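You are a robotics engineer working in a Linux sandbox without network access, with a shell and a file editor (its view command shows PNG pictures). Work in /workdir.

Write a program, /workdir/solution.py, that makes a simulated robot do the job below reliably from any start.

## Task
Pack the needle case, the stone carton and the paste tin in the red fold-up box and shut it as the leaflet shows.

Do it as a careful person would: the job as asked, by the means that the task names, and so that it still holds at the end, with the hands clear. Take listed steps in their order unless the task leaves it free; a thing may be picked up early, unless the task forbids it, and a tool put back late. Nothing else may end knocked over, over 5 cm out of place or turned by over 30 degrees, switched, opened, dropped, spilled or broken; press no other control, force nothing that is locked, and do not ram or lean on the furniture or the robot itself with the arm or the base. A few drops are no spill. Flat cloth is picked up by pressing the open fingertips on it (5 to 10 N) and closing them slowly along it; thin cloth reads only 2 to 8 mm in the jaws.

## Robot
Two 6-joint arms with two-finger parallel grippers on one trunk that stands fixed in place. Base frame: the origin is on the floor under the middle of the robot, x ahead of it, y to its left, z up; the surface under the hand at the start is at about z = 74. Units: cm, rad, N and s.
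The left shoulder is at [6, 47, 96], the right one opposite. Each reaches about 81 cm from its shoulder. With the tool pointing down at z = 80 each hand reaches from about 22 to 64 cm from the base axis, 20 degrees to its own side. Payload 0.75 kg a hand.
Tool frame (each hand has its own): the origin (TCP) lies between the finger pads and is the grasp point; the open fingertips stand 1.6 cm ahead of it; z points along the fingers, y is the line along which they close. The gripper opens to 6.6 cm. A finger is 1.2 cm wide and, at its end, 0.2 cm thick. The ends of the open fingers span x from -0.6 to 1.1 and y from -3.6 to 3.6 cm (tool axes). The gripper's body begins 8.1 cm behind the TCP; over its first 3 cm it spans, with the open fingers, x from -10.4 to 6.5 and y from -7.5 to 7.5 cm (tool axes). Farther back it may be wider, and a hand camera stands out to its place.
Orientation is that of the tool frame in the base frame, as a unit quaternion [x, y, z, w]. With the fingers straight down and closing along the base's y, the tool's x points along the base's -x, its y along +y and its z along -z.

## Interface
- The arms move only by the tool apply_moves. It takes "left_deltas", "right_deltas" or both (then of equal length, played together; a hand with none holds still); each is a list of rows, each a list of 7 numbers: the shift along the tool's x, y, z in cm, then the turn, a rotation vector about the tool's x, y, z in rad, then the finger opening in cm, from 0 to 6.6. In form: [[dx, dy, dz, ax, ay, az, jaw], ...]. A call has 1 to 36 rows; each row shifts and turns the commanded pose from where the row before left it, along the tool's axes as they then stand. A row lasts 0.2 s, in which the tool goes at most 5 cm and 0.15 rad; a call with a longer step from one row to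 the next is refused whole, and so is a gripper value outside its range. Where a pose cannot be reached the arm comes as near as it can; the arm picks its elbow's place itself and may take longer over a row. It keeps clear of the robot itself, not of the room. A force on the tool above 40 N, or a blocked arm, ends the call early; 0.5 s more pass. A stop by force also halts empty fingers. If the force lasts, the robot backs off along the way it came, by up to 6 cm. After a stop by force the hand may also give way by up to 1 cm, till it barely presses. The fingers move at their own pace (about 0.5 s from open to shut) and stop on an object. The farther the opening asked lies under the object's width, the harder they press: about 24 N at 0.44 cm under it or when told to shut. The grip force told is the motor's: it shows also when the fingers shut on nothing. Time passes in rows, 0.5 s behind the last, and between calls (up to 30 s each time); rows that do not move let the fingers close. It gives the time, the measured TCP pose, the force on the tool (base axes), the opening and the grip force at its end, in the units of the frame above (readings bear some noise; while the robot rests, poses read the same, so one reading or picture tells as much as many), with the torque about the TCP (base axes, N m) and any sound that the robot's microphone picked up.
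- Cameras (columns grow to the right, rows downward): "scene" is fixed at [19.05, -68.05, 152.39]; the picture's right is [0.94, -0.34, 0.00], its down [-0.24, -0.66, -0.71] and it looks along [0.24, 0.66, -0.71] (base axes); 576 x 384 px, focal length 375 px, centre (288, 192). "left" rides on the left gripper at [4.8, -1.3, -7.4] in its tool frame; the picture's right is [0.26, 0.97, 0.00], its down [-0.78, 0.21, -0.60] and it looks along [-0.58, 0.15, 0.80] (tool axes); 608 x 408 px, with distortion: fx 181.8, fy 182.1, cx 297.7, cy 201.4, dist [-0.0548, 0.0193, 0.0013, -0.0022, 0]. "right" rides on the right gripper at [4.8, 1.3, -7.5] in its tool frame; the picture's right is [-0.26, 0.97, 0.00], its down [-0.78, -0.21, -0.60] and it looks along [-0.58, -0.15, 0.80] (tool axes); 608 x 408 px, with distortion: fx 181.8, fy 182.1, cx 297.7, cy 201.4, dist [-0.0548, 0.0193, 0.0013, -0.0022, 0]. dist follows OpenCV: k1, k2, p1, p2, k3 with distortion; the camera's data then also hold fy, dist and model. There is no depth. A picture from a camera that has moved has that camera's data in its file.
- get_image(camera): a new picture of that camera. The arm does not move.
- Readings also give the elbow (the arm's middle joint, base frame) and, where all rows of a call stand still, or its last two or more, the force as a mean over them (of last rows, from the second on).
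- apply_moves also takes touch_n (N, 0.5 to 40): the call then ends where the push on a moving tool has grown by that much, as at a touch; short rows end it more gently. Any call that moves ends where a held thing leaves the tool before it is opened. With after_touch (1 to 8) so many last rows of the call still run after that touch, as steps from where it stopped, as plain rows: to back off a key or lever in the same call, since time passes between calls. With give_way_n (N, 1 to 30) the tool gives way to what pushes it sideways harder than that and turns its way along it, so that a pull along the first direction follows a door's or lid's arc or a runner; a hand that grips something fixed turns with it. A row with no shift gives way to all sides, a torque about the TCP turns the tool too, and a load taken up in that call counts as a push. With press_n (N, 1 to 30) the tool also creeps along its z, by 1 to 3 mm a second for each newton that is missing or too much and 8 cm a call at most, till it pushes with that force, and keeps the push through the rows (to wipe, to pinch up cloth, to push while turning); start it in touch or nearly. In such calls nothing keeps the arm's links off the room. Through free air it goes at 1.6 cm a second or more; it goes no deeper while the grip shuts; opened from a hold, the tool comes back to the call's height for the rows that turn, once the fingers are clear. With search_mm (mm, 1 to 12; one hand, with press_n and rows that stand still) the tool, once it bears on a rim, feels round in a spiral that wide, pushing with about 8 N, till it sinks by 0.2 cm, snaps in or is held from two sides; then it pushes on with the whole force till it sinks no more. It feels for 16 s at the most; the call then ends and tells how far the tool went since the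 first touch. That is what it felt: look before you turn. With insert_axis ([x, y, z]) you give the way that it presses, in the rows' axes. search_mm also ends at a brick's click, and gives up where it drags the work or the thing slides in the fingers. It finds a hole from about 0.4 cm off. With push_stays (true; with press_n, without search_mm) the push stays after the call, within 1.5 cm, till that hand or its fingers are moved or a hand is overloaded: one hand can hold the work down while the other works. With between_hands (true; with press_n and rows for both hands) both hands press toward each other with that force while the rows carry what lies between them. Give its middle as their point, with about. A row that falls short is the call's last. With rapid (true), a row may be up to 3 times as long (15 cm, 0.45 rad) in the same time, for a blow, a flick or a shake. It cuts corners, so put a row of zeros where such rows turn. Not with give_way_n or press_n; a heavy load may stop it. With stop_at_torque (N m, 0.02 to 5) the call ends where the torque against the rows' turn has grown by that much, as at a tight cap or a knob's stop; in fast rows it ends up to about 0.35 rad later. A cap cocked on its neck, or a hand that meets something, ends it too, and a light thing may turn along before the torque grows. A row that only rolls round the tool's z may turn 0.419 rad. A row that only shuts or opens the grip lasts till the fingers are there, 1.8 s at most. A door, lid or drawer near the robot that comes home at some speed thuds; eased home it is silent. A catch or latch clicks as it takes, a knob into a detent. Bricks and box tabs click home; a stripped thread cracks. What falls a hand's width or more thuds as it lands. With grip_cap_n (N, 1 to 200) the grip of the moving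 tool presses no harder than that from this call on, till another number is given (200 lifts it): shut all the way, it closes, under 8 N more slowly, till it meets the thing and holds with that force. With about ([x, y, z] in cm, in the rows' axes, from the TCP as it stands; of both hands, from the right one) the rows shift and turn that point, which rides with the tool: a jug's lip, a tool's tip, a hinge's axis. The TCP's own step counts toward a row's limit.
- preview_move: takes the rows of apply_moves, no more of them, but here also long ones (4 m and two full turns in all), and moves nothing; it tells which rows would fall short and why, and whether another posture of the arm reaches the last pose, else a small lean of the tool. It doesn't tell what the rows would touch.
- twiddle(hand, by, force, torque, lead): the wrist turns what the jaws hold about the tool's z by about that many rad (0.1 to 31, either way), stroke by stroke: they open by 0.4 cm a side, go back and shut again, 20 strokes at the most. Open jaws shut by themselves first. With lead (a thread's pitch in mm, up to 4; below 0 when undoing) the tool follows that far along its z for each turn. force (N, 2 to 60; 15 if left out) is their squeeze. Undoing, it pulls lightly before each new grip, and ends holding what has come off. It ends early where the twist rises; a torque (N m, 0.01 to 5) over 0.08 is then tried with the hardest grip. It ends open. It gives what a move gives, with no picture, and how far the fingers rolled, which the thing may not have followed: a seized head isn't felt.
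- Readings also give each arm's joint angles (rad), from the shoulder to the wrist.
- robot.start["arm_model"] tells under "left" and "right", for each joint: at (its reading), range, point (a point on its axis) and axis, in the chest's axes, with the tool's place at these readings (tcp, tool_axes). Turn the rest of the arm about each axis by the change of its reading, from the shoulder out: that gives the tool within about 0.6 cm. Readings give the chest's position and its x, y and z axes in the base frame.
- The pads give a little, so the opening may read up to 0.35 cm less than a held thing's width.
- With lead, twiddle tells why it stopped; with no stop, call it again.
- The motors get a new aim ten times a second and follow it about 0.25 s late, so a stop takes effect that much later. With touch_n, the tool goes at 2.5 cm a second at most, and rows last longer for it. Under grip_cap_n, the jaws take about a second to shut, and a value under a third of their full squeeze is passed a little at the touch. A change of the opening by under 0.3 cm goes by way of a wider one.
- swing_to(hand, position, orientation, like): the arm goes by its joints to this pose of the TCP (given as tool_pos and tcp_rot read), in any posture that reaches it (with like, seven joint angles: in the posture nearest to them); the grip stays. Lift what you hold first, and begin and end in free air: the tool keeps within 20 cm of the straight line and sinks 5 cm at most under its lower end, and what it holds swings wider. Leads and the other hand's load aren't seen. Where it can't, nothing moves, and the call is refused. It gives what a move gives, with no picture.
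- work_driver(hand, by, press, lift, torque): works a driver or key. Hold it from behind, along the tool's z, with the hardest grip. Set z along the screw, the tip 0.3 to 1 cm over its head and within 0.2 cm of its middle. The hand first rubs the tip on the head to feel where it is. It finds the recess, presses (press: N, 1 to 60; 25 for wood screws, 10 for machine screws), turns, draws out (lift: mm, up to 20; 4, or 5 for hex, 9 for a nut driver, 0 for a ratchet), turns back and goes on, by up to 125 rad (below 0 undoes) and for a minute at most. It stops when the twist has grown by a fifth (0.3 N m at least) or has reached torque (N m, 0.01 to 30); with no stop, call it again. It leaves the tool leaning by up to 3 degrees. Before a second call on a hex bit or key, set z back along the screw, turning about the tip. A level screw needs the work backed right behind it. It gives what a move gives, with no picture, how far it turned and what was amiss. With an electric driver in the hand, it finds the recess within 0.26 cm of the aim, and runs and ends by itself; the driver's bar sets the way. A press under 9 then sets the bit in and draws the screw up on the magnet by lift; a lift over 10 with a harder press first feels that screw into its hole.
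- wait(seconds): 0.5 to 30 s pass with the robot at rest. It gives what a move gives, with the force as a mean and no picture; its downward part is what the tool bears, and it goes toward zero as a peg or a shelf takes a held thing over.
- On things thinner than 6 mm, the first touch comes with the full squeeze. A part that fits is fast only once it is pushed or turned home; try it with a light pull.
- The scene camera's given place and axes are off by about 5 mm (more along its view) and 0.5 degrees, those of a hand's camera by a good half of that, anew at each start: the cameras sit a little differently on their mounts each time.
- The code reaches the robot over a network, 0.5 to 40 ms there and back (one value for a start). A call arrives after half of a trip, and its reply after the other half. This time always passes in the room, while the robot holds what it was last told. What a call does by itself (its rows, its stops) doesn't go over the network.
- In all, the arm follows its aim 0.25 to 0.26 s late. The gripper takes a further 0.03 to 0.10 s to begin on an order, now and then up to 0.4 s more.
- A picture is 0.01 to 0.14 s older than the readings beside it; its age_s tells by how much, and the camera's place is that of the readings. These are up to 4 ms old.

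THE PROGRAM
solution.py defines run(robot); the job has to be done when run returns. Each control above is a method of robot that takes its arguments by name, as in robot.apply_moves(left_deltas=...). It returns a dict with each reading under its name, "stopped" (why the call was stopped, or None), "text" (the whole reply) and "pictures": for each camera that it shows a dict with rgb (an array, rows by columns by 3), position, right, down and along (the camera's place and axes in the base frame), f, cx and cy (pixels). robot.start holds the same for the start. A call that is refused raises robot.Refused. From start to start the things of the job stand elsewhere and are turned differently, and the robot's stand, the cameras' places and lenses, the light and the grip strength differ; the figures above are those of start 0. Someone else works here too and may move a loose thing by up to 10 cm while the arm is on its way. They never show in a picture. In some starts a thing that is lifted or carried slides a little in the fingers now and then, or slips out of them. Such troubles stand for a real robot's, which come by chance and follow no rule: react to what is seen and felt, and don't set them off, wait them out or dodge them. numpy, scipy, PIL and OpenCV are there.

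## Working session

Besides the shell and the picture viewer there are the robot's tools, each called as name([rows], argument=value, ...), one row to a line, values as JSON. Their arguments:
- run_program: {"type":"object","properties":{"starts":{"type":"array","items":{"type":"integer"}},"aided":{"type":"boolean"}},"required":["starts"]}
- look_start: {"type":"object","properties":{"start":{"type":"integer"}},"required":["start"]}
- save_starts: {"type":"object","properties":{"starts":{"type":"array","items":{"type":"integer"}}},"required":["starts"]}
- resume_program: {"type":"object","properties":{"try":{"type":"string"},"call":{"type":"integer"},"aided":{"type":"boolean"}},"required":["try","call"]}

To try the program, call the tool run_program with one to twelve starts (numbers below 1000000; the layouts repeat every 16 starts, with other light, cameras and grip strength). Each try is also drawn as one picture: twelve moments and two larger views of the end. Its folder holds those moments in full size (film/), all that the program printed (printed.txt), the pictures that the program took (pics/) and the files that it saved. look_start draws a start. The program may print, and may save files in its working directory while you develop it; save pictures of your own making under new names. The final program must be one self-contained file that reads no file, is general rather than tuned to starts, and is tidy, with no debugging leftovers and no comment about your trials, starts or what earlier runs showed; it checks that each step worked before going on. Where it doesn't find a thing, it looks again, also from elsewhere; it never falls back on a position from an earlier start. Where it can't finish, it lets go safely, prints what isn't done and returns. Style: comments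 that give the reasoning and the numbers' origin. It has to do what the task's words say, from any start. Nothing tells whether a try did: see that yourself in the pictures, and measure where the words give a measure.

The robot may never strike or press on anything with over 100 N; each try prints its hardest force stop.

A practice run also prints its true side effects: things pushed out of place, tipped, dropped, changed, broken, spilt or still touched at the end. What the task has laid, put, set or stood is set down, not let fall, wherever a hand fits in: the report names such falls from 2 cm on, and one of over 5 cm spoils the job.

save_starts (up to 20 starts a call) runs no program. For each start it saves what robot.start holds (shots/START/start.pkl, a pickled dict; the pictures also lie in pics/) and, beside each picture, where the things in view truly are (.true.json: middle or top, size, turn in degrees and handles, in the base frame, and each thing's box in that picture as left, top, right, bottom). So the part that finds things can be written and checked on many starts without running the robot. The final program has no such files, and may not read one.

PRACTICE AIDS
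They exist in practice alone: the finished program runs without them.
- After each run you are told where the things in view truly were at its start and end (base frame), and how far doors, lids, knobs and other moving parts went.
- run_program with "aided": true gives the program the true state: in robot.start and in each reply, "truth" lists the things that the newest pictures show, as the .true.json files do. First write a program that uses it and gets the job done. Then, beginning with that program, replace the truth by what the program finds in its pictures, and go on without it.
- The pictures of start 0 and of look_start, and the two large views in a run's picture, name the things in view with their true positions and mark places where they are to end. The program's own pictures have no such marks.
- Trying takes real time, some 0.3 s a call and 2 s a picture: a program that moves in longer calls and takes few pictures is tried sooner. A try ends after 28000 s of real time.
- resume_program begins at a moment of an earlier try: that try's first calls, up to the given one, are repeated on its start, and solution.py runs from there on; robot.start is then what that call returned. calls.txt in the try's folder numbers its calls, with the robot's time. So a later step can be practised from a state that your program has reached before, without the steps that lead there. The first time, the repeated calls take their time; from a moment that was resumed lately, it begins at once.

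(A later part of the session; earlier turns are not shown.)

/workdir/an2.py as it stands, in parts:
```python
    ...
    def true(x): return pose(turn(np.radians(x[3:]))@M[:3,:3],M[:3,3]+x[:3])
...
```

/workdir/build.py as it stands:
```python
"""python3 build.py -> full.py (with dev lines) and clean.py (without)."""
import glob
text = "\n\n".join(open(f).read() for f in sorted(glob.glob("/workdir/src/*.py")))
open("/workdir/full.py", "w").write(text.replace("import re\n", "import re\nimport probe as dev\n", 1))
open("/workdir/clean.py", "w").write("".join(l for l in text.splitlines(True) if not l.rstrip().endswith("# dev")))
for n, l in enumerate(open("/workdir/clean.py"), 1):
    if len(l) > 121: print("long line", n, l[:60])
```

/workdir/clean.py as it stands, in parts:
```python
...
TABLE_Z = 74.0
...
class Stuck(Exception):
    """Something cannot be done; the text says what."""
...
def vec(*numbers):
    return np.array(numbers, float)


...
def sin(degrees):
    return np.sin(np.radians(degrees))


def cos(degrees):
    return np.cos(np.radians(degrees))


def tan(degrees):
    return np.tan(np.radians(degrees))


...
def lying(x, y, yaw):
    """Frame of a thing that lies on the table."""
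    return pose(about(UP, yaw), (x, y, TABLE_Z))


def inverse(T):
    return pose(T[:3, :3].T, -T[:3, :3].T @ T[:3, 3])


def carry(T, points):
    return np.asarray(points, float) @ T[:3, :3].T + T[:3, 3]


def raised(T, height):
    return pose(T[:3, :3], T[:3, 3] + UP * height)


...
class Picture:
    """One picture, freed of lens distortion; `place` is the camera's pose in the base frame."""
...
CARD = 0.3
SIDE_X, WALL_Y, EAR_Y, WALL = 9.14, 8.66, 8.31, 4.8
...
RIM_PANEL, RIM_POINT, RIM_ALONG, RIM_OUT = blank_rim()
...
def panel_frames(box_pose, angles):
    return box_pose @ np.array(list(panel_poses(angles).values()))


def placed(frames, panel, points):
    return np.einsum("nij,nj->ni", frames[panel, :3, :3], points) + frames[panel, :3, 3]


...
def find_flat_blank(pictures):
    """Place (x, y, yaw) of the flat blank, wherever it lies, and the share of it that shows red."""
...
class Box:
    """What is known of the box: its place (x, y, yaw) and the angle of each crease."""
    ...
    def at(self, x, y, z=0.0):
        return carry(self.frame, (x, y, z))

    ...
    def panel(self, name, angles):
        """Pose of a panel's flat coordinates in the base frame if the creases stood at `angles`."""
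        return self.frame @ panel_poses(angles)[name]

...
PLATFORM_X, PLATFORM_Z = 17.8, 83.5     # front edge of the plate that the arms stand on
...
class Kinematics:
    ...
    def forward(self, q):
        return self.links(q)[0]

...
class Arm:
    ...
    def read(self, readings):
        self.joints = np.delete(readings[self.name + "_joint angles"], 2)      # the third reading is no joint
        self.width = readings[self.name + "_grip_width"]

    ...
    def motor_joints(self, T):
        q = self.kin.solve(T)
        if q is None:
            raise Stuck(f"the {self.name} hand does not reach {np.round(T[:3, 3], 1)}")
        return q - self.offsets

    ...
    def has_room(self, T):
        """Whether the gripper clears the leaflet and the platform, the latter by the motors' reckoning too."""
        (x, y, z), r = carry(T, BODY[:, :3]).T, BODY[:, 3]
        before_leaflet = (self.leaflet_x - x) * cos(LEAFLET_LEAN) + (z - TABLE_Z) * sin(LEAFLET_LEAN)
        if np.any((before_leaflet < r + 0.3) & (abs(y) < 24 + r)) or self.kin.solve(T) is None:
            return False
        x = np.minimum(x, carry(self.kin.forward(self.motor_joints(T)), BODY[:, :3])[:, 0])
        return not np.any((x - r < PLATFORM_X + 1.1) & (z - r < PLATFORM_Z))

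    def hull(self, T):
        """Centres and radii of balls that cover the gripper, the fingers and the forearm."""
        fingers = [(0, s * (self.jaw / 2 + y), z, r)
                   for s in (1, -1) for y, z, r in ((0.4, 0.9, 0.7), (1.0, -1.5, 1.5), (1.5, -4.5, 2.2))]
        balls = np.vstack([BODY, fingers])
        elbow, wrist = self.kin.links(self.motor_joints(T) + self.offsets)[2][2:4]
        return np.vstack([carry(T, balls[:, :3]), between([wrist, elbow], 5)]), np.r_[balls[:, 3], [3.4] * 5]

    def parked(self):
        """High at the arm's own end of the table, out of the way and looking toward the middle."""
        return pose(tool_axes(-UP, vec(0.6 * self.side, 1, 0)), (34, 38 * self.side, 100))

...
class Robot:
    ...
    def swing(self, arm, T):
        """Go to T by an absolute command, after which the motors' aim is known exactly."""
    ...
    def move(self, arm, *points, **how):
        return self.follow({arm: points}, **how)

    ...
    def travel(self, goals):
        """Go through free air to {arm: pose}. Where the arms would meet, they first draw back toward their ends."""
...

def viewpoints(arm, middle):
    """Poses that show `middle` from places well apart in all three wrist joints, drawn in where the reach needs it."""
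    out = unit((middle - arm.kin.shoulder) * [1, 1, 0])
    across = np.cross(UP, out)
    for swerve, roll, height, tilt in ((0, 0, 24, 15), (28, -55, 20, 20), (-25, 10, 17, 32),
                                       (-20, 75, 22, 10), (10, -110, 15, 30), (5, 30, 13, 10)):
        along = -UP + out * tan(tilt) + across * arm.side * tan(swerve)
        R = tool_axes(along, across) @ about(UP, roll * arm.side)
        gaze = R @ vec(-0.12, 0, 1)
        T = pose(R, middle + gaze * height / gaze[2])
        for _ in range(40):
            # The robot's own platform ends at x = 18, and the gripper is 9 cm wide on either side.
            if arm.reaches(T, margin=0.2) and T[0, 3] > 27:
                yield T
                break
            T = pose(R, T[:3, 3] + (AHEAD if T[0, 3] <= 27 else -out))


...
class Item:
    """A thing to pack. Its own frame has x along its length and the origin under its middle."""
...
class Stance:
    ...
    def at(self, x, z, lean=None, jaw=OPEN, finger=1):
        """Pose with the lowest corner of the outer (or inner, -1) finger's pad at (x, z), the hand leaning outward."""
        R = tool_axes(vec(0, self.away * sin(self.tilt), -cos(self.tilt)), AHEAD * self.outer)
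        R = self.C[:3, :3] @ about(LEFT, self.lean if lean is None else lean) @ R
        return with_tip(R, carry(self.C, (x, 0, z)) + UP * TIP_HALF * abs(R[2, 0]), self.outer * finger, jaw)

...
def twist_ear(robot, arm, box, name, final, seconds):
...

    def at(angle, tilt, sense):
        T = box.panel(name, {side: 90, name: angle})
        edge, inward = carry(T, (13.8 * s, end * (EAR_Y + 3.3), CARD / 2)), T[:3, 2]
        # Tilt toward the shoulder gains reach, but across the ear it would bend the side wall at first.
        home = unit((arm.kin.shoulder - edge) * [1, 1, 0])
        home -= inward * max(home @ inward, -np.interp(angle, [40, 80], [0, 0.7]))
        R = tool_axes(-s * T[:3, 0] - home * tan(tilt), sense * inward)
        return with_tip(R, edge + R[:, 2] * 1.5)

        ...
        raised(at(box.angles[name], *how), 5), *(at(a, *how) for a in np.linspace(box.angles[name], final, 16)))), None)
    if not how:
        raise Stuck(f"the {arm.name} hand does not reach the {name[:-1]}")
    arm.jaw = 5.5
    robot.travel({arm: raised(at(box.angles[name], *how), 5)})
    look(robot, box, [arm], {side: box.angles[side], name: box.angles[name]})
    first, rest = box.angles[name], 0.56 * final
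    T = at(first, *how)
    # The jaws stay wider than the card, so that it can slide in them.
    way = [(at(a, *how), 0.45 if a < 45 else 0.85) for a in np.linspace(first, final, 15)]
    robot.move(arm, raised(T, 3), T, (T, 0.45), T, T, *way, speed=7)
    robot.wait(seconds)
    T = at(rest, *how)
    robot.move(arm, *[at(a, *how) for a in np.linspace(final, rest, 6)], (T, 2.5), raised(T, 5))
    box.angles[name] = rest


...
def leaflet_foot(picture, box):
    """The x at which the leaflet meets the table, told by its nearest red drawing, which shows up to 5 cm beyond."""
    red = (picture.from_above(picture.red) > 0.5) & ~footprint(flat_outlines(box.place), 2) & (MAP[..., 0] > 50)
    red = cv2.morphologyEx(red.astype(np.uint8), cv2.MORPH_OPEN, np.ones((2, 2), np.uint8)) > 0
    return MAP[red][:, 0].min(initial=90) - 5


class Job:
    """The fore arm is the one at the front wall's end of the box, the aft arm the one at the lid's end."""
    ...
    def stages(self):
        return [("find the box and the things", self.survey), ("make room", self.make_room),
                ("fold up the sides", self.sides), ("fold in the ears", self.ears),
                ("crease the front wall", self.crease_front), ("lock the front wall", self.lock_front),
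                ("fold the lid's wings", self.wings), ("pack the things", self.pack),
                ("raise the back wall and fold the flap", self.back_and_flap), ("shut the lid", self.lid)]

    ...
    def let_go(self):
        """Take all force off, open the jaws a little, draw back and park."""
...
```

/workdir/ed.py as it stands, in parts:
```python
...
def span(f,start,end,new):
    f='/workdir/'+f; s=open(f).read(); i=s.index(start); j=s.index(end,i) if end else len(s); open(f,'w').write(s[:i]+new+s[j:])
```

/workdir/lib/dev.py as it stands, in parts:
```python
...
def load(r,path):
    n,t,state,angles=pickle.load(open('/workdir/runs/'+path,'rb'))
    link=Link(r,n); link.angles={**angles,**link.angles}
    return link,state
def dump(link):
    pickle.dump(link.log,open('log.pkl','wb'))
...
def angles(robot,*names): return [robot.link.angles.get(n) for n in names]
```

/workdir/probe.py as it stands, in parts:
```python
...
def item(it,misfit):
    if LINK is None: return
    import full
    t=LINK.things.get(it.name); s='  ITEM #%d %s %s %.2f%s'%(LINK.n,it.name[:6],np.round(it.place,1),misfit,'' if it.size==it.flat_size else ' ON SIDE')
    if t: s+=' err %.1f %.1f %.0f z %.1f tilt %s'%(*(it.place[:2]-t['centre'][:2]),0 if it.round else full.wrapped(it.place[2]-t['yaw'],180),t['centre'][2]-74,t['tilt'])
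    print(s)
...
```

View /workdir/runs/059_start25/film.png

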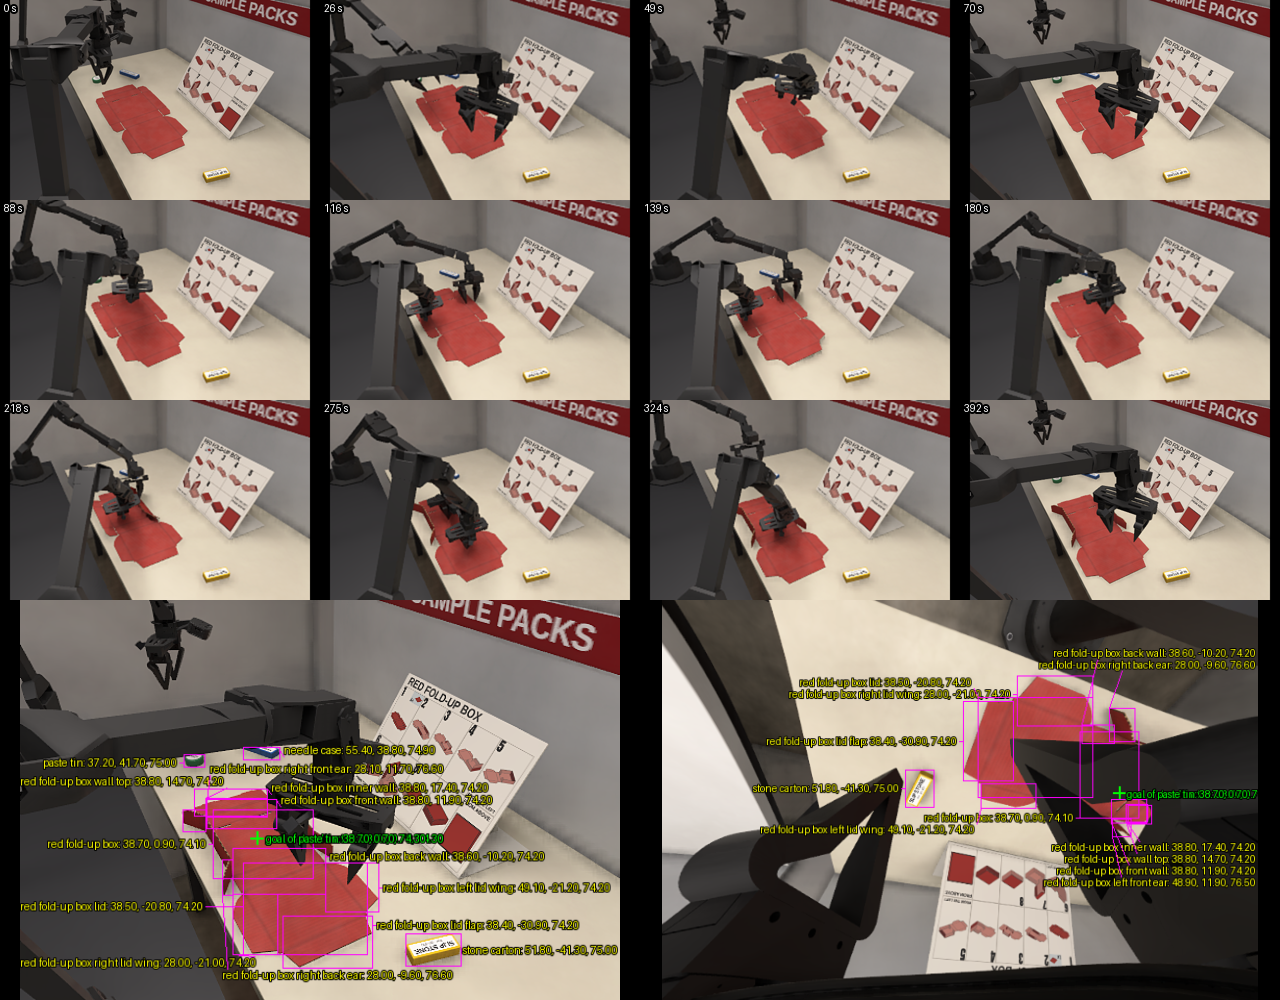

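```bash
cd /workdir && awk '{printf "%s:%s:%s ", $1,$2,substr($4,1,2)}' runs/059_start25/calls.txt | fold -w 220; echo; ls runs/059_start25/film; cat runs/059_start25/pics/082_left.json | head -c 900
```

```text
1:1.4:sw 2:3.1:sw 3:3.1:ge 4:5.7:ap 5:5.8:ge 6:10.1:ap 7:10.2:ge 8:15.8:ap 9:15.9:ge 10:18.8:ap 11:18.8:ge 12:26.4:ap 13:26.4:ge 14:32.4:ap 15:32.4:ge 16:35.5:ap 17:38.6:ap 18:38.6:ge 19:43.0:ap 20:43.0:ge 21:48.6:ap 22:
48.6:ge 23:51.6:ap 24:51.6:ge 25:59.2:ap 26:59.2:ge 27:65.3:ap 28:65.3:ge 29:69.2:ap 30:69.6:ge 31:70.0:ge 32:70.0:ge 33:70.1:ge 34:73.4:ap 35:76.3:ap 36:79.3:ap 37:80.2:ap 38:80.9:ap 39:81.7:ap 40:84.7:ap 41:84.7:ge 42:
84.8:ge 43:87.7:ap 44:89.8:ap 45:91.7:ap 46:92.5:ap 47:95.6:ap 48:96.4:sw 49:97.2:sw 50:100.2:ap 51:100.2:ge 52:100.2:ge 53:103.2:ap 54:106.6:ap 55:109.1:ap 56:110.9:ap 57:111.8:ap 58:112.7:ap 59:113.5:ap 60:114.6:ap 61:
116.1:ap 62:121.7:ap 63:125.2:wa 64:128.5:ap 65:131.8:ap 66:131.8:ge 67:131.8:ge 68:132.9:ap 69:136.3:ap 70:137.2:ap 71:139.0:ap 72:139.9:ap 73:140.8:ap 74:141.6:ap 75:142.9:ap 76:144.5:ap 77:150.1:ap 78:153.6:wa 79:156.
7:ap 80:159.8:ap 81:159.9:ge 82:159.9:ge 83:163.1:ap 84:166.0:ap 85:169.0:ap 86:169.9:ap 87:170.8:ap 88:171.8:ap 89:174.7:ap 90:174.8:ge 91:174.8:ge 92:176.7:ap 93:180.0:ap 94:182.0:ap 95:183.7:ap 96:184.6:ap 97:185.6:ap
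 98:187.1:ap 99:188.6:ap 100:194.2:ap 101:197.7:wa 102:200.6:ap 103:203.8:ap 104:203.8:ge 105:203.8:ge 106:205.5:ap 107:208.6:ap 108:209.8:ap 109:211.3:ap 110:213.3:ap 111:218.1:ap 112:228.6:wa 113:231.6:ap 114:234.7:ap 
115:234.7:ge 116:234.8:ge 117:236.3:ap 118:239.5:ap 119:240.7:ap 120:242.2:ap 121:244.1:ap 122:248.8:ap 123:259.4:wa 124:262.3:ap 125:265.4:ap 126:265.5:ge 127:265.5:ge 128:268.8:ap 129:271.8:ap 130:274.7:ap 131:275.8:ap
 132:276.6:ap 133:277.4:ap 134:280.3:ap 135:280.4:ge 136:280.4:ge 137:281.6:ap 138:284.6:ap 139:287.5:ap 140:288.4:ap 141:289.2:ap 142:290.2:ap 143:293.1:ap 144:293.2:ge 145:293.2:ge 146:295.4:ap 147:295.4:ge 148:298.0:a
p 149:301.0:ap 150:302.8:ap 151:305.6:ap 152:307.1:ap 153:310.2:ap 154:313.0:ap 155:313.0:ge 156:313.0:ge 157:317.8:ap 158:317.9:ge 159:321.2:ap 160:324.2:ap 161:325.9:ap 162:328.5:ap 163:330.0:ap 164:333.0:ap 165:336.0:
ap 166:336.0:ge 167:336.0:ge 168:341.0:ap 169:341.0:ge 170:344.4:ap 171:347.3:ap 172:349.1:ap 173:351.6:ap 174:353.2:ap 175:356.2:ap 176:358.9:ap 177:358.9:ge 178:359.0:ge 179:364.0:ap 180:364.0:ge 181:367.4:ap 182:370.3
:ap 183:372.1:ap 184:374.6:ap 185:376.2:ap 186:379.2:ap 187:382.1:ap 188:382.1:ge 189:382.2:ge 190:387.6:ap 191:389.3:ap 192:392.1:ap 
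00_0s.png
01_26s.png
02_49s.png
03_70s.png
04_88s.png
05_116s.png
06_139s.png
07_180s.png
08_218s.png
09_275s.png
10_324s.png
11_392s.png
{"position": [51.18, 15.19, 92.6], "right": [0.9594, 0.2134, -0.1841], "down": [0.2645, -0.456, 0.8498], "along": [0.0974, -0.8639, -0.494], "f": 181.8, "cx": 297.7, "cy": 201.4, "fy": 182.1, "dist": [-0.0548, 0.0193, 0.0013, -0.0022, 0], "model": "radial", "age_s": 0.03}
```

View /workdir/runs/059_start25/film/04_88s.png

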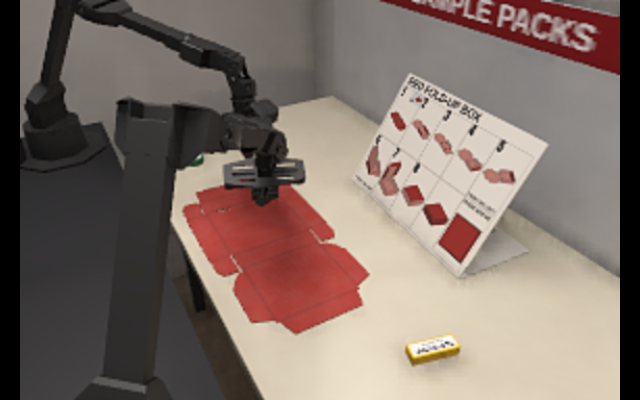

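```bash
cd /workdir && grep -h -o "\['[^]]*\]" runs/05[0-8]*/log.txt | sed 's/[0-9.]\+/N/g' | sort | uniq -c | sort -rn | head -20; cat ed.py; python3 -c "
import json,glob
for k in range(16):
    t=json.load(open(glob.glob(f'shots/{k}/**/*scene.true.json',recursive=True)[0]))
    t=t if isinstance(t,list) else t.get('things',t)
    print(k,[(x['name'][:5],[round(v) for v in x['centre'][:2]],round(x['yaw'])) for x in t if 'centre' in x and x['name'] in ('needle case','stone carton','paste tin','red fold-up box')])
"
```

```text
      5 ['stopped in row N (right hand): the force on the tool passed its limit at N N (the readings are from after the stop) (hand on the ']
      2 ['stopped in row N (right hand): the held thing left the tool; the commanded pose is now the measured one']
      2 ['stopped in row N (right hand): the force on the tool passed its limit at N N (the readings are from after the stop); the command']
      2 ['stopped in row N (left hand): the held thing left the tool; the commanded pose is now the measured one']
      2 ['heard: click, click']
      1 ['stopped in row N (left hand): the force on the tool passed its limit at N N (the readings are from after the stop); the commanded']
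      1 ['stopped in row N (left hand): the force on the tool passed its limit at N N (the readings are from after the stop); the commande']
def sub(f,a,b,cnt=1):
    f='/workdir/'+f; s=open(f).read(); assert a in s,(f,a); open(f,'w').write(s.replace(a,b,cnt))
def span(f,start,end,new):
    f='/workdir/'+f; s=open(f).read(); i=s.index(start); j=s.index(end,i) if end else len(s); open(f,'w').write(s[:i]+new+s[j:])
0 [('needl', [62, 36], -69), ('stone', [33, -36], 52), ('paste', [38, 34], -27), ('red f', [48, -3], -172)]
1 [('needl', [48, 28], 79), ('stone', [31, -41], 70), ('paste', [30, 30], -50), ('red f', [28, 4], 174)]
2 [('needl', [50, 40], 136), ('stone', [34, -40], 153), ('paste', [38, 40], -34), ('red f', [40, 13], 171)]
3 [('needl', [58, 41], 146), ('stone', [61, -29], 70), ('paste', [28, 49], -165), ('red f', [41, 18], -155)]
4 [('needl', [50, 47], 2), ('stone', [43, -26], -170), ('paste', [32, 27], -32), ('red f', [43, 5], 146)]
5 [('needl', [39, 44], 49), ('stone', [56, -37], -174), ('paste', [29, 24], -41), ('red f', [40, 0], 165)]
6 [('needl', [48, 41], -31), ('stone', [46, -38], 141), ('paste', [37, 36], -40), ('red f', [43, 4], -168)]
7 [('needl', [56, 36], 55), ('stone', [49, -45], 44), ('paste', [42, 34], -173), ('red f', [42, 6], -168)]
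8 [('needl', [31, 44], -97), ('stone', [44, -33], -178), ('paste', [28, 31], 120), ('red f', [46, 10], 180)]
9 [('needl', [55, 39], 116), ('stone', [52, -41], 166), ('paste', [37, 42], -68), ('red f', [44, 10], -180)]
10 [('needl', [59, 34], 170), ('stone', [47, -48], -102), ('paste', [30, 32], 23), ('red f', [37, 5], 159)]
11 [('needl', [56, 33], 68), ('stone', [45, -34], -47), ('paste', [35, 43], 132), ('red f', [37, 12], 142)]
12 [('needl', [34, 29], 45), ('stone', [40, -44], -6), ('paste', [36, 40], -141), ('red f', [45, 3], -170)]
13 [('needl', [43, 43], -117), ('stone', [28, -51], -93), ('paste', [32, 39], -74), ('red f', [34, -4], -19)]
14 [('needl', [27, 36], 82), ('stone', [47, -40], 171), ('paste', [49, 26], -112), ('red f', [38, 3], -177)]
15 [('needl', [66, 40], 152), ('stone', [59, -35], -102), ('paste', [40, 41], -91), ('red f', [38, 12], -170)]
```

```bash
cd /workdir && python3 - <<'E'
from ed import *
span('src/7_folds.py','    def at(angle, tilt, sense):\n        T = box.panel(name, {side: 90, name: angle})','        # Tilt toward the shoulder gains','''    def at(angle, tilt, sense):
        # The wrist's range does not allow the hand to line up with an ear that is bent outward.
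        T, lined_up = (box.panel(name, {side: 90, name: a}) for a in (angle, max(angle, 0)))
        edge, inward = carry(T, (13.8 * s, end * (EAR_Y + 3.3), CARD / 2)), lined_up[:3, 2]
''')
span('src/7_folds.py','    # The jaws stay wider than the card, so that it can slide in them.','    robot.wait(seconds)','''    # The jaws stay wider than the card, so that it can slide in them; the fingers are 2 cm wide where they meet it.
    way = [(at(a, *how), (0.45 if a < 45 else 0.85) + 2 * tan(max(-a, 0))) for a in np.linspace(first, final, 15)]
    robot.move(arm, raised(T, 3), T, way[0], T, T, *way, speed=7)
''')
E
cat > dry.py <<'E'
"""Kinematic dry run: python3 dry.py [layouts] [seeds]"""
import sys, pickle, json, glob, types, traceback, collections, numpy as np
import clean as F
from clean import *
np.set_printoptions(precision=1,suppress=True,linewidth=200)
class Refused(Exception): pass
def where():
    return '/'.join(f.name for f in traceback.extract_stack() if f.filename.endswith('clean.py') and f.name not in ('follow','move','until','rows','<dictcomp>','<listcomp>','<lambda>'))
def dry(k,seed,foot=None):
    rng=np.random.default_rng(seed*100+k)
    st=pickle.load(open(f'shots/{k}/start.pkl','rb'))
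    t=json.load(open(glob.glob(f'shots/{k}/**/*scene.true.json',recursive=True)[0])); t=t if isinstance(t,list) else t.get('things',t)
    true={x['name']:vec(*x['centre'][:2],x['yaw']) for x in t if 'centre' in x}
    S=types.SimpleNamespace(held=None,rows=0,calls=0,worst={},item=None)
    def note(kind,value,limit):
        if value<limit:
            key=(kind,where())
            S.worst[key]=min(S.worst.get(key,9e9),value)
    class Link:
        start=st
        def reply(s):
            r={'text':'heard: click','stopped':None}
            for a in job.robot.arms:
                r[a.name+'_joint angles']=np.insert(a.motor_joints(a.goal),2,0); r[a.name+'_grip_width']=a.jaw if a.jaw>0 or not S.held else S.held
            return r
        def wait(s,seconds): S.rows+=seconds*5; return s.reply()
        def swing_to(s,**k):
            r=s.reply(); r[k['hand']+'_joint angles']=np.array(k['like']); return r
        def apply_moves(s,**k):
            arms=job.robot.arms; n=len(next(iter(k.values()))); S.rows+=n+2.5; S.calls+=1
            w=where(); travel=w.endswith('travel')
            box=getattr(job,'box',None)
            if box is not None and travel:
                pts=placed(panel_frames(box.frame,box.angles),RIM_PANEL,RIM_POINT)[::2]
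            for i in range(n):
                P={a:(a.passed[i][1] if a.name+'_deltas' in k else a.goal) for a in arms}
                H={a:a.hull(P[a]) for a in arms}
                (A,r),(B,q)=H.values()
                note('arm-arm',np.min(np.linalg.norm(A[:,None]-B,axis=2)-r[:,None]-q),0.8)
                for a in arms:
                    if a.name+'_deltas' not in k: continue
                    j=a.motor_joints(P[a]); m=np.r_[j-a.kin.LOW,a.kin.HIGH-j]
                    note('joint %d %s'%(np.argmin(m)%6+1,a.name[0]),np.degrees(m.min()),2.5)
                    note('elbow '+a.name[0],np.degrees(j[2]-a.kin.CRANK),8)
                    note('wrist '+a.name[0],np.degrees(j[4]),3)
                    C,r=H[a]; x,y,z=C.T
                    note('leaflet '+a.name[0],np.min(np.where((abs(y)<23+r)&(z<TABLE_Z+32),(S.foot-x)*cos(28)+(z-TABLE_Z)*sin(28)-r,9)),0.2)
                    note('platform '+a.name[0],np.min(np.hypot(np.maximum(x-PLATFORM_X,0),np.maximum(z-PLATFORM_Z,0))[:15]-r[:15]),0.8)
                    note('table '+a.name[0],np.min((z-TABLE_Z-r)[:9]),0.5)
                    if box is not None and travel:
                        note('box '+a.name[0],np.min(np.linalg.norm(C[:,None]-pts,axis=2)-r[:,None]),0.7)
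                    for it in job.items:
                        if it.place is not None and it is not S.item and z.min()<TABLE_Z+8:
                            L=np.abs(carry(inverse(lying(*it.place)),C)-[0,0,1])-np.array(it.size)/2
                            note('item '+it.name[:5]+' '+a.name[0],np.min(np.linalg.norm(np.maximum(L,0),axis=1)-r),0.5)
            return s.reply()
    Link.Refused=Refused
    job=Job(Link())
    S.foot=foot or FOOT.get(k,60)
    def calibrate(robot):
        for a in robot.arms: robot.swing(a,a.parked())
        b=true['red fold-up box']
        for a in robot.arms:
            V=list(viewpoints(a,carry(lying(*b),(0,3,0)))); note('viewpoints',len(V),6)
            for T in V: robot.travel({a:T})
            robot.travel({a:a.parked()})
        for a in robot.arms:
            m=a.motor_joints(a.goal); a.offsets=np.radians(rng.normal(0,1,6)*[0.6,0.8,0.8,3.5,2,3.5]); a.goal=a.kin.forward(m+a.offsets)
        return Box(b)
    def look(robot,box,cams,*guesses,scan=()):
        box.place=box.place+rng.normal(0,1,3)*[0.15,0.3,0.6]
        g=dict(guesses[0]) if guesses else {}
        if 'back' in g and len(guesses)>5: g={'back':rng.uniform(20,32),'lid':0,**({'flap':63} if 'flap' in g else {})}
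        if g.get('back')==90 or not g or len(guesses)==1: box.angles.update(g)
        else: box.angles.update({n:v+rng.uniform(-4,4) for n,v in g.items()})
        for n in scan:
            if 'ear' in n and box.angles[n]==0: box.angles[n]=rng.uniform(-48,-12)
    def see(self,pictures):
        if self.place is None: self.place=true[self.name]
        if S.item is self and S.put: self.place=S.target
        return 0.1
    def move_item(robot,box,item,others,target):
        S.held,S.item,S.put,S.target=item.size[1],item,False,target
        try: MOVE(robot,box,item,others,target)
        finally: S.held=S.item=None
    def measure(self,*a): S.put=True
    F.calibrate,F.look,F.move_item,Item.see,Item.measure=calibrate,look,move_item,see,measure
    F.leaflet_foot=lambda *a:S.foot; Robot.picture=lambda *a:None
    def until(self,done,action,*args):
        for _ in range(3):
            action(*args)
            if done(): return
        raise Stuck('not done '+action.__name__)
    Job.until=until
    try:
        for text,stage in job.stages(): stage()
        job.let_go()
    except Stuck as e: print(k,seed,'STUCK',text,e,[f.name for f in traceback.extract_tb(sys.exc_info()[2])][3:],job.box.place)
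    return S
MOVE=F.move_item
FOOT={14:53}
try: FOOT=pickle.load(open('feet.pkl','rb'))
except Exception: pass
if __name__=='__main__':
    ks=eval(sys.argv[1]) if len(sys.argv)>1 else range(16); seeds=eval(sys.argv[2]) if len(sys.argv)>2 else [0]
    allw=collections.defaultdict(list); times=[]
    for k in ks:
        for seed in seeds:
            S=dry(k,seed); times.append(round(S.rows/5))
            for key,v in S.worst.items(): allw[key].append((round(float(v),1),k))
    for key,v in sorted(allw.items()): print(*key,len(v),sorted(v)[:4])
    print(times)
E
python3 build.py; python3 - <<'E'
import pickle,json,glob,numpy as np
from clean import *
feet={}
for k in range(16):
    st=pickle.load(open(f'shots/{k}/start.pkl','rb'))
    p=Picture(st['pictures']['scene']); b,seen=find_flat_blank([p]); feet[k]=float(leaflet_foot(p,Box(b)))
print(feet); pickle.dump(feet,open('feet.pkl','wb'))
E
time python3 dry.py "[9,14]"
```

```text
{0: 67.5, 1: 61.0, 2: 53.5, 3: 66.5, 4: 59.0, 5: 54.5, 6: 58.0, 7: 64.0, 8: 61.0, 9: 67.0, 10: 65.0, 11: 64.5, 12: 67.0, 13: 56.0, 14: 51.0, 15: 64.5}Traceback (most recent call last):
  File "/workdir/dry.py", line 109, in <module>
    S=dry(k,seed); times.append(round(S.rows/5))
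  File "/workdir/dry.py", line 13, in dry
    true={x['name']:vec(*x['centre'][:2],x['yaw']) for x in t if 'centre' in x}
                                         ~^^^^^^^
KeyError: 'yaw'

real	0m0.422s
user	0m0.564s
sys	0m0.059s
```

```bash
cd /workdir && grep -h foot runs/056*/log.txt; sed -i "s/for x in t if 'centre' in x}/for x in t if 'yaw' in x}/" dry.py; time python3 dry.py "[9,14]"
```

```text
   foot 57.0
   foot 53.0Traceback (most recent call last):
  File "/workdir/dry.py", line 109, in <module>
    S=dry(k,seed); times.append(round(S.rows/5))
  File "/workdir/dry.py", line 13, in dry
    true={x['name']:vec(*x['centre'][:2],x['yaw']) for x in t if 'yaw' in x}
                         ~^^^^^^^^^^
KeyError: 'centre'

real	0m0.330s
user	0m0.480s
sys	0m0.040s
```

```bash
cd /workdir && sed -i "s/for x in t if 'yaw' in x}/for x in t if 'yaw' in x and 'centre' in x}/" dry.py; python3 - <<'E'
import pickle
f=pickle.load(open('/workdir/feet.pkl','rb')); f[14]=53; pickle.dump(f,open('/workdir/feet.pkl','wb'))
E
time python3 dry.py "[9,14]"
```

```text
joint 5 r back_and_flap/back/raise_back 1 [(-3.5, 9)]
leaflet l sides/fold_pair/fold/sweep 1 [(-0.2, 14)]
leaflet l sides/fold_pair/tip/heave/lower_to 1 [(-0.2, 14)]
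leaflet r wings/fold_pair/fold/sweep 1 [(-0.3, 14)]
platform r sides/fold_pair/tip/heave 1 [(0.7, 14)]
[781, 866]
real	0m13.816s
user	0m13.497s
sys	0m0.504s
```

```bash
cd /workdir && export OMP_NUM_THREADS=1 OPENBLAS_NUM_THREADS=1; (python3 dry.py "range(16)" "[1,2]" > d1.txt 2>&1 &) ; python3 dry.py "range(16)" "[3,4]" > d2.txt 2>&1; sleep 8; cat d1.txt; echo; grep STUCK d2.txt
```

```text
arm-arm lock_front/roll/inspect/travel 2 [(0.3, 4), (0.3, 15)]
joint 5 r back_and_flap/back/raise_back 5 [(-2.7, 6), (-0.7, 3), (-0.2, 4), (1.6, 14)]
joint 6 l back_and_flap/back/raise_back 1 [(1.4, 13)]
leaflet l sides/fold_pair/fold/sweep 6 [(-0.3, 14), (-0.1, 2), (-0.1, 2), (-0.1, 5)]
leaflet l sides/fold_pair/tip/heave 3 [(0.1, 5), (0.1, 14), (0.2, 14)]
leaflet l sides/fold_pair/tip/heave/lower_to 6 [(-0.3, 5), (-0.3, 14), (-0.2, 2), (-0.2, 14)]
leaflet r sides/fold_pair/fold/sweep 2 [(-0.1, 13), (0.1, 13)]
leaflet r sides/fold_pair/tip/heave 2 [(0.1, 13), (0.2, 13)]
leaflet r sides/fold_pair/tip/heave/lower_to 2 [(-0.3, 13), (-0.3, 13)]
leaflet r wings/fold_pair/fold/sweep 4 [(-0.6, 2), (-0.2, 2), (-0.1, 14), (0.2, 5)]
leaflet r wings/fold_pair/tip/heave 3 [(0.0, 2), (-0.0, 14), (0.2, 2)]
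leaflet r wings/fold_pair/tip/heave/lower_to 5 [(-0.4, 2), (-0.4, 14), (-0.3, 2), (-0.0, 14)]
platform r sides/fold_pair/tip/heave 2 [(0.5, 14), (0.6, 14)]
[795, 794, 794, 795, 833, 834, 773, 786, 798, 797, 834, 837, 790, 790, 781, 782, 793, 794, 782, 781, 782, 785, 798, 788, 795, 798, 793, 780, 863, 877, 782, 781]

10 4 STUCK raise the back wall and fold the flap the right hand does not reach [29.8 -3.6 90.3] ['back', 'raise_back', 'move', 'follow', 'motor_joints'] [ 38.4   3.7 179.3]
```

```bash
cd /workdir && for r in 056_start14 056_start13 057_start14; do echo == $r; grep -v "ITEM\|travel\|held" runs/$r/log.txt | sed -n '/STAGE 2/,/STAGE 3/p;/STAGE 6/,/STAGE 7/p' | cut -c1-150; done | head -150
```

```text
== 056_start14
STAGE 2 fold up the sides #50 t=96 real 72
  LOOK #58 t=111 votes 237/56 at [ 37.5   6.7 181.3] err -0.1 0.1 -1 | 
    . above [23.9   0.5   1.04] w 6.59 F [-3.  3.  2.] tilt 16
    . low [23.96  0.36  0.01] w 6.55 F [-10.   8.   6.] tilt 16
    . edge [23.05  0.4   0.  ] w 4.37 F [-5.  5.  4.] tilt 16
    . down [23.03  0.44 -0.04] w 4.51 F [12. -2.  4.] tilt 16
    . top [14.56 -0.   15.39] w 4.33 F [ 9. -8. -1.] tilt 16
     snap top #71 s+=3
  LOOK #75 t=142 votes 279/90 at [ 37.7   6.8 180.8] err -0.1 0.1 -0 | s+ 7(7)
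  LOOK #83 t=156 votes 214/71 at [ 38.7   7.1 180. ] err -0.1 0.2 -0 | 
    . above [24.14  0.19  1.28] w 6.59 F [-0. -2.  1.] tilt 16
    . low [23.46  0.11 -0.04] w 6.59 F [3. 7. 2.] tilt 16
    . edge [23.28 -0.23  0.1 ] w 5.33 F [3. 5. 3.] tilt 16
    . down [23.27 -0.13 -0.08] w 5.51 F [10. -3. -3.] tilt 16
    . top [15.68  0.29 15.99] w 5.37 F [11. 11.  0.] tilt 16
     snap top #95 back=14 front=3 s+=23 s-=43
  LOOK #99 t=185 votes 259/84 at [ 38.9   7.3 177.8] err -0.1 0.1 -0 | back 0(-0) s+ 10(11) s- 13(15)
  LOOK #106 t=198 votes 236/102 at [ 37.6   7.  178.5] err -0.0 0.1 -0 | 
    . edge [4.91 0.31 0.07] w 6.59 F [5. 2. 8.] tilt 30
    . over [-2.6   0.32  1.91] w 3.26 F [ 8. -0. 13.] tilt 30
     snap over #114 front=0 fe-=-32 be-=-32 s-=148
  LOOK #118 t=231 votes 201/66 at [ 37.5   6.8 179.1] err -0.1 -0.0 0 | fe- 0(-15) be- 0(-15) s- 91(88)
  LOOK #125 t=244 votes 171/82 at [ 38.8   7.4 179.6] err 0.0 0.2 -0 | fe- 0(-15) be- 0(-15)
  LOOK #132 t=255 votes 179/82 at [ 38.4   7.  179.7] err 0.0 0.2 -0 | fe- 0(-15) be- 0(-15)
    . edge [4.67 0.14 0.22] w 6.59 F [8. 5. 0.] tilt 30
    . over [-2.73 -0.17  1.66] w 3.22 F [ 8.  5. 14.] tilt 30
     snap over #140 be+=-56 s+=154 fe+=-56
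  LOOK #144 t=287 votes 109/31 at [ 38.3   6.8 179.6] err 0.0 -0.1 -0 | be+ 0(-28) fe- 0(-15) s+ 89(91) be- 0(-15) fe+ 0(-28)
CHECKPOINT 3 call 144
STAGE 3 fold in the ears #144 t=287 real 226
== 056_start13
STAGE 2 fold up the sides #37 t=70 real 56
  LOOK #46 t=86 votes 237/44 at [ 37.4  -6.8 349.8] err 0.4 -0.3 -0 | 
  LOOK #53 t=97 votes 216/53 at [ 39.1  -6.9 354.9] err 0.3 -0.2 -0 | 
  LOOK #60 t=108 votes 229/65 at [ 40.3  -7.  358.7] err 0.4 -0.3 -0 | 
    . above [23.91 -0.37  1.19] w 6.59 F [1. 2. 3.] tilt 24
    . low [23.94 -0.39  0.09] w 6.59 F [-3. -3.  3.] tilt 24
    . edge [23.2  -0.65  0.25] w 4.37 F [-4. -3.  2.] tilt 24
    . down [23.22 -0.62  0.17] w 4.48 F [16.  2.  2.] tilt 24
    . top [14.64 -0.03 15.58] w 4.29 F [ 9.  7. -1.] tilt 24
     snap top #72 s-=2
  LOOK #76 t=139 votes 280/73 at [ 40.6  -7.1 358.8] err 0.4 -0.3 -0 | s- 7(6)
NOT DONE tip (-1, 'side-')
    . above [23.83 -0.39  1.22] w 6.59 F [0. 0. 3.] tilt 24
    . low [24.47 -0.17  0.15] w 6.59 F [1. 0. 2.] tilt 24
    . edge [23.15 -0.22  0.18] w 3.66 F [-1. -1.  3.] tilt 24
    . down [23.09 -0.6   0.19] w 3.81 F [ 7. -4.  0.] tilt 24
    . top [15.46 -0.49 16.16] w 3.66 F [14.  6.  1.] tilt 24
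     snap top #89 w-=6 back=15 s-=46 s+=7
  LOOK #93 t=168 votes 280/71 at [ 40.7  -7.8 358.9] err 0.4 -0.4 -0 | w- 0(1) back 0(1) s- 10(10) s+ 0(1)
    . above [24.1  -0.19  1.2 ] w 6.59 F [-1.  2.  3.] tilt 24
    . low [23.55  0.01  0.13] w 6.59 F [ 5. -9.  4.] tilt 24
    . edge [23.08  0.11  0.11] w 5.14 F [ 5. -8.  3.] tilt 24
    . down [23.05  0.2   0.19] w 5.33 F [ 8.  3. -1.] tilt 24
    . top [15.55 -0.5  15.61] w 5.18 F [ 11. -10.  -0.] tilt 24
     snap top #106 front=2 back=14 s-=33 s+=40
  LOOK #110 t=197 votes 276/71 at [ 41.   -8.2 361.4] err 0.4 -0.5 -1 | back 0(1) s- 15(16) s+ 14(15)
    . edge [ 4.81 -0.21  0.11] w 6.59 F [17.  4.  8.] tilt 30
    . over [-2.68 -0.3   2.  ] w 3.26 F [ 9.  2. 13.] tilt 30
     snap over #118 fe+=-33 s+=148 be+=-33
  LOOK #122 t=228 votes 201/70 at [ 40.8  -8.3 360.4] err 0.3 -0.4 -1 | fe+ 0(-15) s+ 90(88) be+ 0(-15)
    . edge [4.63 0.03 0.24] w 6.59 F [10. -8.  1.] tilt 30
    . over [-2.54  0.14  1.41] w 3.26 F [10. -8. 14.] tilt 30
     snap over #130 front=0 be-=-70 fe-=-70 s-=158
  LOOK #134 t=259 votes 151/46 at [ 40.8  -8.4 360.7] err 0.4 -0.3 -0 | be- 0(-37) fe- 0(-37) s- 92(94) fe+ 0(-15) be+ 0(-15)
CHECKPOINT 3 call 134
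STAGE 3 fold in the ears #134 t=259 real 204
== 057_start14
STAGE 6 fold the lid's wings #331 t=673 real 0
  LOOK #337 t=684 votes 153/43 at [ 39.    8.7 178.6] err 0.0 0.2 -0 | be+ 93(91) inner 95(92) top 86(88) front 91(89) fe- 90(90) s+ 91(89) be- 93(91)
  LOOK #344 t=695 votes 149/47 at [ 38.8   8.9 179.1] err 0.1 0.2 0 | 
    . above [22.12 -0.15  1.47] w 6.59 F [1. 1. 3.] tilt 16
    . low [22.61 -0.04  0.14] w 6.55 F [-10.  -7.   8.] tilt 16
    . edge [21.5   0.08  0.19] w 3.7 F [-3. -2.  5.] tilt 16
    . down [21.41 -0.15  0.19] w 3.89 F [13.  3.  5.] tilt 16
    . top [13.51 -0.27 14.57] w 3.63 F [ 8.  6. -2.] tilt 16
     snap top #359 
  LOOK #363 t=729 votes 314/5 at [ 39.2   8.6 178. ] err 0.2 0.0 0 | 
NOT DONE tip (1, 'wing+')
  LOOK #372 t=744 votes 149/22 at [ 38.9   8.8 178.6] err -0.1 0.0 -0 | 
    . above [22.15 -0.54  1.31] w 6.59 F [-2. -1.  3.] tilt 16
    . low [22.65 -0.33  0.16] w 6.55 F [-10.  -7.   5.] tilt 16
    . edge [21.56 -0.32  0.27] w 3.7 F [-7. -6.  4.] tilt 16
    . down [21.53 -0.41  0.24] w 3.77 F [14.  0.  5.] tilt 16
    . top [13.54 -0.22 15.46] w 3.66 F [ 4.  3. -0.] tilt 16
     snap top #385 
  LOOK #389 t=776 votes 315/6 at [ 39.7   8.4 177.3] err 0.1 0.1 -1 | w+ 9(9)
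    . above [22.56 -0.2   1.11] w 6.59 F [ 1. -3.  3.] tilt 32
    . low [21.59  0.12  0.02] w 6.59 F [ 4. -6.  6.] tilt 32
    . edge [21.34  0.26  0.04] w 5.66 F [ 4. -5.  5.] tilt 32
    . down [21.26  0.28  0.18] w 5.81 F [ 9.  3. -4.] tilt 32
    . top [13.87 -0.76 14.28] w 5.66 F [ 11. -12.  -0.] tilt 32
     snap top #404 w+=24 w-=41
  LOOK #408 t=807 votes 273/3 at [ 39.8   8.5 177.6] err 0.2 -0.0 -0 | w+ 16(14) w- 11(11)
  LOOK #417 t=822 votes 146/22 at [ 39.3   8.9 177.9] err 0.1 0.2 -0 | 
  LOOK #423 t=832 votes 149/23 at [ 39.    9.  178.3] err -0.0 0.2 -1 | 
    . edge [ 4.06 -0.28  0.17] w 6.59 F [12.  2.  7.] tilt 30
    . over [-2.66 -0.38  1.21] w 3.26 F [ 3. -0.  5.] tilt 30
     snap over #431 w-=160
  LOOK #435 t=867 votes 283/17 at [ 39.4   8.8 177.3] err 0.2 -0.0 -1 | w- 97(95)
    . edge [ 3.89 -0.08  0.3 ] w 6.59 F [ 9. -8.  1.] tilt 30
    . over [-1.99 -0.06  1.4 ] w 3.26 F [ 6. -4.  6.] tilt 30
     snap over #443 w+=154
  LOOK #447 t=898 votes 193/11 at [ 39.3   8.8 177.2] err 0.2 0.1 -1 | w+ 92(91)
CHECKPOINT 7 call 447
STAGE 7 pack the things #447 t=898 real 246
```

```bash
cd /workdir && for r in 056_start14 056_start13; do echo == $r; grep -v "ITEM\|travel\|held (" runs/$r/log.txt | sed -n '/STAGE 4/,/STAGE 6/p' | cut -c1-140; done | grep -v "above\|snap.*[0-9] $"
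```

```text
== 056_start14
STAGE 4 crease the front wall #214 t=456 real 383
  LOOK #218 t=465 votes 160/6 at [ 38.2   1.1 180.5] err -0.1 0.1 -0 | 
    . low [ 6.04 -0.02  0.15] w 6.59 F [-1. -1.  2.] tilt 0
    . edge [5.26 0.06 0.1 ] w 4.62 F [ 1. -0.  3.] tilt 0
    . down [ 5.17 -0.07  0.01] w 4.77 F [11.  4. -2.] tilt 0
    . top [4.45 0.42 2.55] w 4.88 F [21.  5.  4.] tilt 0
     snap top #228 inner=17 top=15
  LOOK #232 t=494 votes 139/4 at [ 38.1   0.8 180.6] err -0.1 0.0 -0 | inner 6(8) top 8(6)
  LOOK #239 t=506 votes 175/28 at [ 38.8   8.8 179.9] err 0.0 0.2 -0 | 
  LOOK #246 t=517 votes 164/26 at [ 38.3   9.  179.9] err 0.1 0.2 -0 | 
  LOOK #250 t=525 votes 124/9 at [ 38.1   8.8 180. ] err 0.0 0.0 -0 | 
     snap pulled #257 inner=16 top=14 front=56 s+=81 fe+=82
     snap curled #263 inner=105 top=18 front=20 fe+=77
  LOOK #268 t=570 votes 296/9 at [ 38.1   9.  180. ] err -0.1 0.1 0 | inner 56(62) top 16(9)
CHECKPOINT 5 call 268
STAGE 5 lock the front wall #268 t=570 real 527
  LOOK #277 t=584 votes 155/24 at [ 38.9   3.3 179.9] err 0.0 -0.0 -0 | inner 56(61) top 16(9?) front 20(24)
  LOOK #283 t=594 votes 163/29 at [ 38.4   3.1 180. ] err 0.2 0.1 0 | inner 56(61) top 16(8)
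  LOOK #292 t=614 votes 92/9 at [ 38.    2.8 178.9] err -0.1 -0.0 -0 | inner 55(61) top 15(8) s+ 87(88) s- 88(88)
    . up [ 0.67 -0.31  3.74] w 6.59 F [ 2. -1.  3.] tilt 0
     snap up #296 front=81 fe-=88 s+=85 fe+=88 s-=82
    . over [0.82 0.82 1.72] w 3.66 F [6. 7. 7.] tilt 0
     snap over #298 inner=127 top=20 front=90 fe-=90 s-=86
    . squeeze [-0.34 -0.33  2.38] w 1.22 F [10.  9. -3.] tilt 0
   [300 t=630] ['stopped in row 1 (left hand): the held thing left the tool; the commanded pose is now the measured one']
    . home [0.25 0.21 1.32] w 1.15 F [-4. -3.  2.] tilt 0
     snap home #303 inner=121 top=54 s+=88
   [306 t=641] ['stopped in row 9 (left hand): the held thing left the tool; the commanded pose is now the measured one']
    . jaw 0 [0.57 0.44 1.23] w 0.85 F [ 2. -0.  2.] tilt 0
     snap jaw 0 #310 inner=109 top=71
    . jaw 1.3 [0.91 0.49 1.24] w 1.63 F [4. 3. 1.] tilt 0
     snap jaw 1.3 #312 inner=112 top=58
    . jaw 0 [0.53 0.52 1.13] w 0.81 F [-0. -0.  2.] tilt 0
     snap jaw 0 #314 inner=119 top=61
    . jaw 1.5 [0.79 0.59 1.14] w 1.48 F [2. 2. 1.] tilt 0
     snap jaw 1.5 #316 inner=116 top=56
    . jaw 0 [0.59 0.45 1.18] w 0.89 F [4. 3. 2.] tilt 0
     snap jaw 0 #321 inner=108 top=72 s-=88
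   [322 t=661] ['heard: click, click']
    . jaw 1.3 [0.79 0.52 1.14] w 1.26 F [-0. -1. -0.] tilt 0
     snap jaw 1.3 #323 inner=98 top=82
  LOOK #331 t=673 votes 314/3 at [ 38.    3.6 175.5] err 0.0 0.1 -1 | inner 95(92) top 86(88)
CHECKPOINT 6 call 331
END #331 t=673 real 664
== 056_start13
STAGE 4 crease the front wall #206 t=434 real 350
  LOOK #210 t=443 votes 168/4 at [ 38.3  -0.8 358.3] err 0.4 -0.1 -1 | 
    . low [ 6.26 -0.23  0.1 ] w 6.59 F [-1.  0.  4.] tilt 0
    . edge [ 5.31 -0.15  0.1 ] w 4.25 F [ 1. -1.  3.] tilt 0
    . down [5.14 0.15 0.05] w 4.37 F [ 8.  1. -4.] tilt 0
    . top [ 2.19 -0.84  3.59] w 4.22 F [ 5. -4.  1.] tilt 0
  LOOK #224 t=472 votes 185/2 at [ 38.4  -0.8 358.8] err 0.4 -0.3 -0 | 
NOT DONE lift_edge ()
  LOOK #228 t=478 votes 165/5 at [ 38.4  -0.9 358.8] err 0.4 -0.4 -0 | 
    . low [ 6.35 -0.07  0.15] w 6.59 F [-1.  2.  4.] tilt 0
    . edge [ 5.18 -0.12  0.09] w 4.0 F [-0.  1.  3.] tilt 0
    . down [5.08 0.02 0.12] w 4.14 F [12. -4. -4.] tilt 0
    . top [ 3.22 -0.57  3.3 ] w 4.11 F [13. -3.  4.] tilt 0
     snap top #238 top=21 inner=33
  LOOK #242 t=508 votes 173/8 at [ 38.3  -0.7 358.1] err 0.4 -0.2 -1 | top 14(8) inner 10(14)
   [245 t=515] ['stopped in row 11 (left hand): the force on the tool passed its limit at 40 N (the readings are from after the stop); the c
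  LOOK #251 t=520 votes 181/20 at [ 38.4  -8.4 359.8] err 0.4 -0.4 -0 | top 13(8) inner 9(14?)
  LOOK #257 t=530 votes 151/10 at [ 38.3  -8.2 359.6] err 0.3 -0.3 -0 | top 13(8) inner 9(14)
     snap pulled #264 front=56 fe-=82 top=12 inner=17 s-=82 fe+=82
     snap curled #270 front=21 fe-=77 top=19 inner=102 fe+=79
  LOOK #275 t=575 votes 336/9 at [ 38.3  -8.3 359.2] err 0.3 -0.3 -1 | front 24(25) top 15(9) inner 53(60)
CHECKPOINT 5 call 275
STAGE 5 lock the front wall #275 t=575 real 499
  LOOK #284 t=589 votes 165/13 at [ 38.8  -3.3 360.4] err 0.5 -0.4 -1 | top 15(9?) inner 53(60)
  LOOK #291 t=603 votes 131/4 at [ 38.4  -3.2 360.1] err 0.3 -0.2 0 | top 15(9) inner 52(60) s+ 88(88)
    . up [0.56 0.07 3.97] w 6.59 F [3. 2. 3.] tilt 0
     snap up #295 front=83 s-=84 fe+=88 s+=83
    . over [ 0.38 -1.17  1.97] w 3.63 F [ 4. -6.  6.] tilt 0
     snap over #297 front=90 top=21 inner=120 s+=85
    . squeeze [-0.31 -0.31  1.93] w 1.33 F [ 13. -11.  -0.] tilt 0
    . home [-0.36 -0.21  1.89] w 1.18 F [-11.   8.  -4.] tilt 0
     snap home #300 top=51 inner=122 s-=87 s+=87
   [302 t=623] ['stopped in row 6 (right hand): the held thing left the tool; the commanded pose is now the measured one']
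   [303 t=624] ['stopped in row 1 (right hand): the held thing left the tool; the commanded pose is now the measured one']
    . jaw 0 [ 0.56 -0.32  1.2 ] w 0.81 F [ 2. -3.  4.] tilt 0
     snap jaw 0 #308 top=58
    . jaw 1.3 [ 0.7  -0.42  1.2 ] w 1.33 F [-0. -0.  1.] tilt 0
     snap jaw 1.3 #310 top=54 inner=119
    . jaw 0 [ 0.49 -0.45  1.2 ] w 0.81 F [-4.  2.  1.] tilt 0
     snap jaw 0 #312 top=58
    . jaw 1.5 [ 0.83 -0.59  1.2 ] w 1.81 F [-0.  0.  1.] tilt 0
     snap jaw 1.5 #314 top=50 inner=117
    . jaw 0 [ 0.51 -0.46  1.2 ] w 0.85 F [0. 0. 1.] tilt 0
     snap jaw 0 #319 top=72 inner=108
   [320 t=650] ['heard: click, click']
    . jaw 1.3 [ 0.76 -0.44  1.2 ] w 1.33 F [-1.  1.  0.] tilt 0
     snap jaw 1.3 #321 top=82 inner=97
  LOOK #329 t=663 votes 318/6 at [ 37.4  -4.1 363.9] err 0.5 -0.3 -0 | fe- 90(77?) top 85(89) inner 95(90)
CHECKPOINT 6 call 329
END #329 t=663 real 611
```

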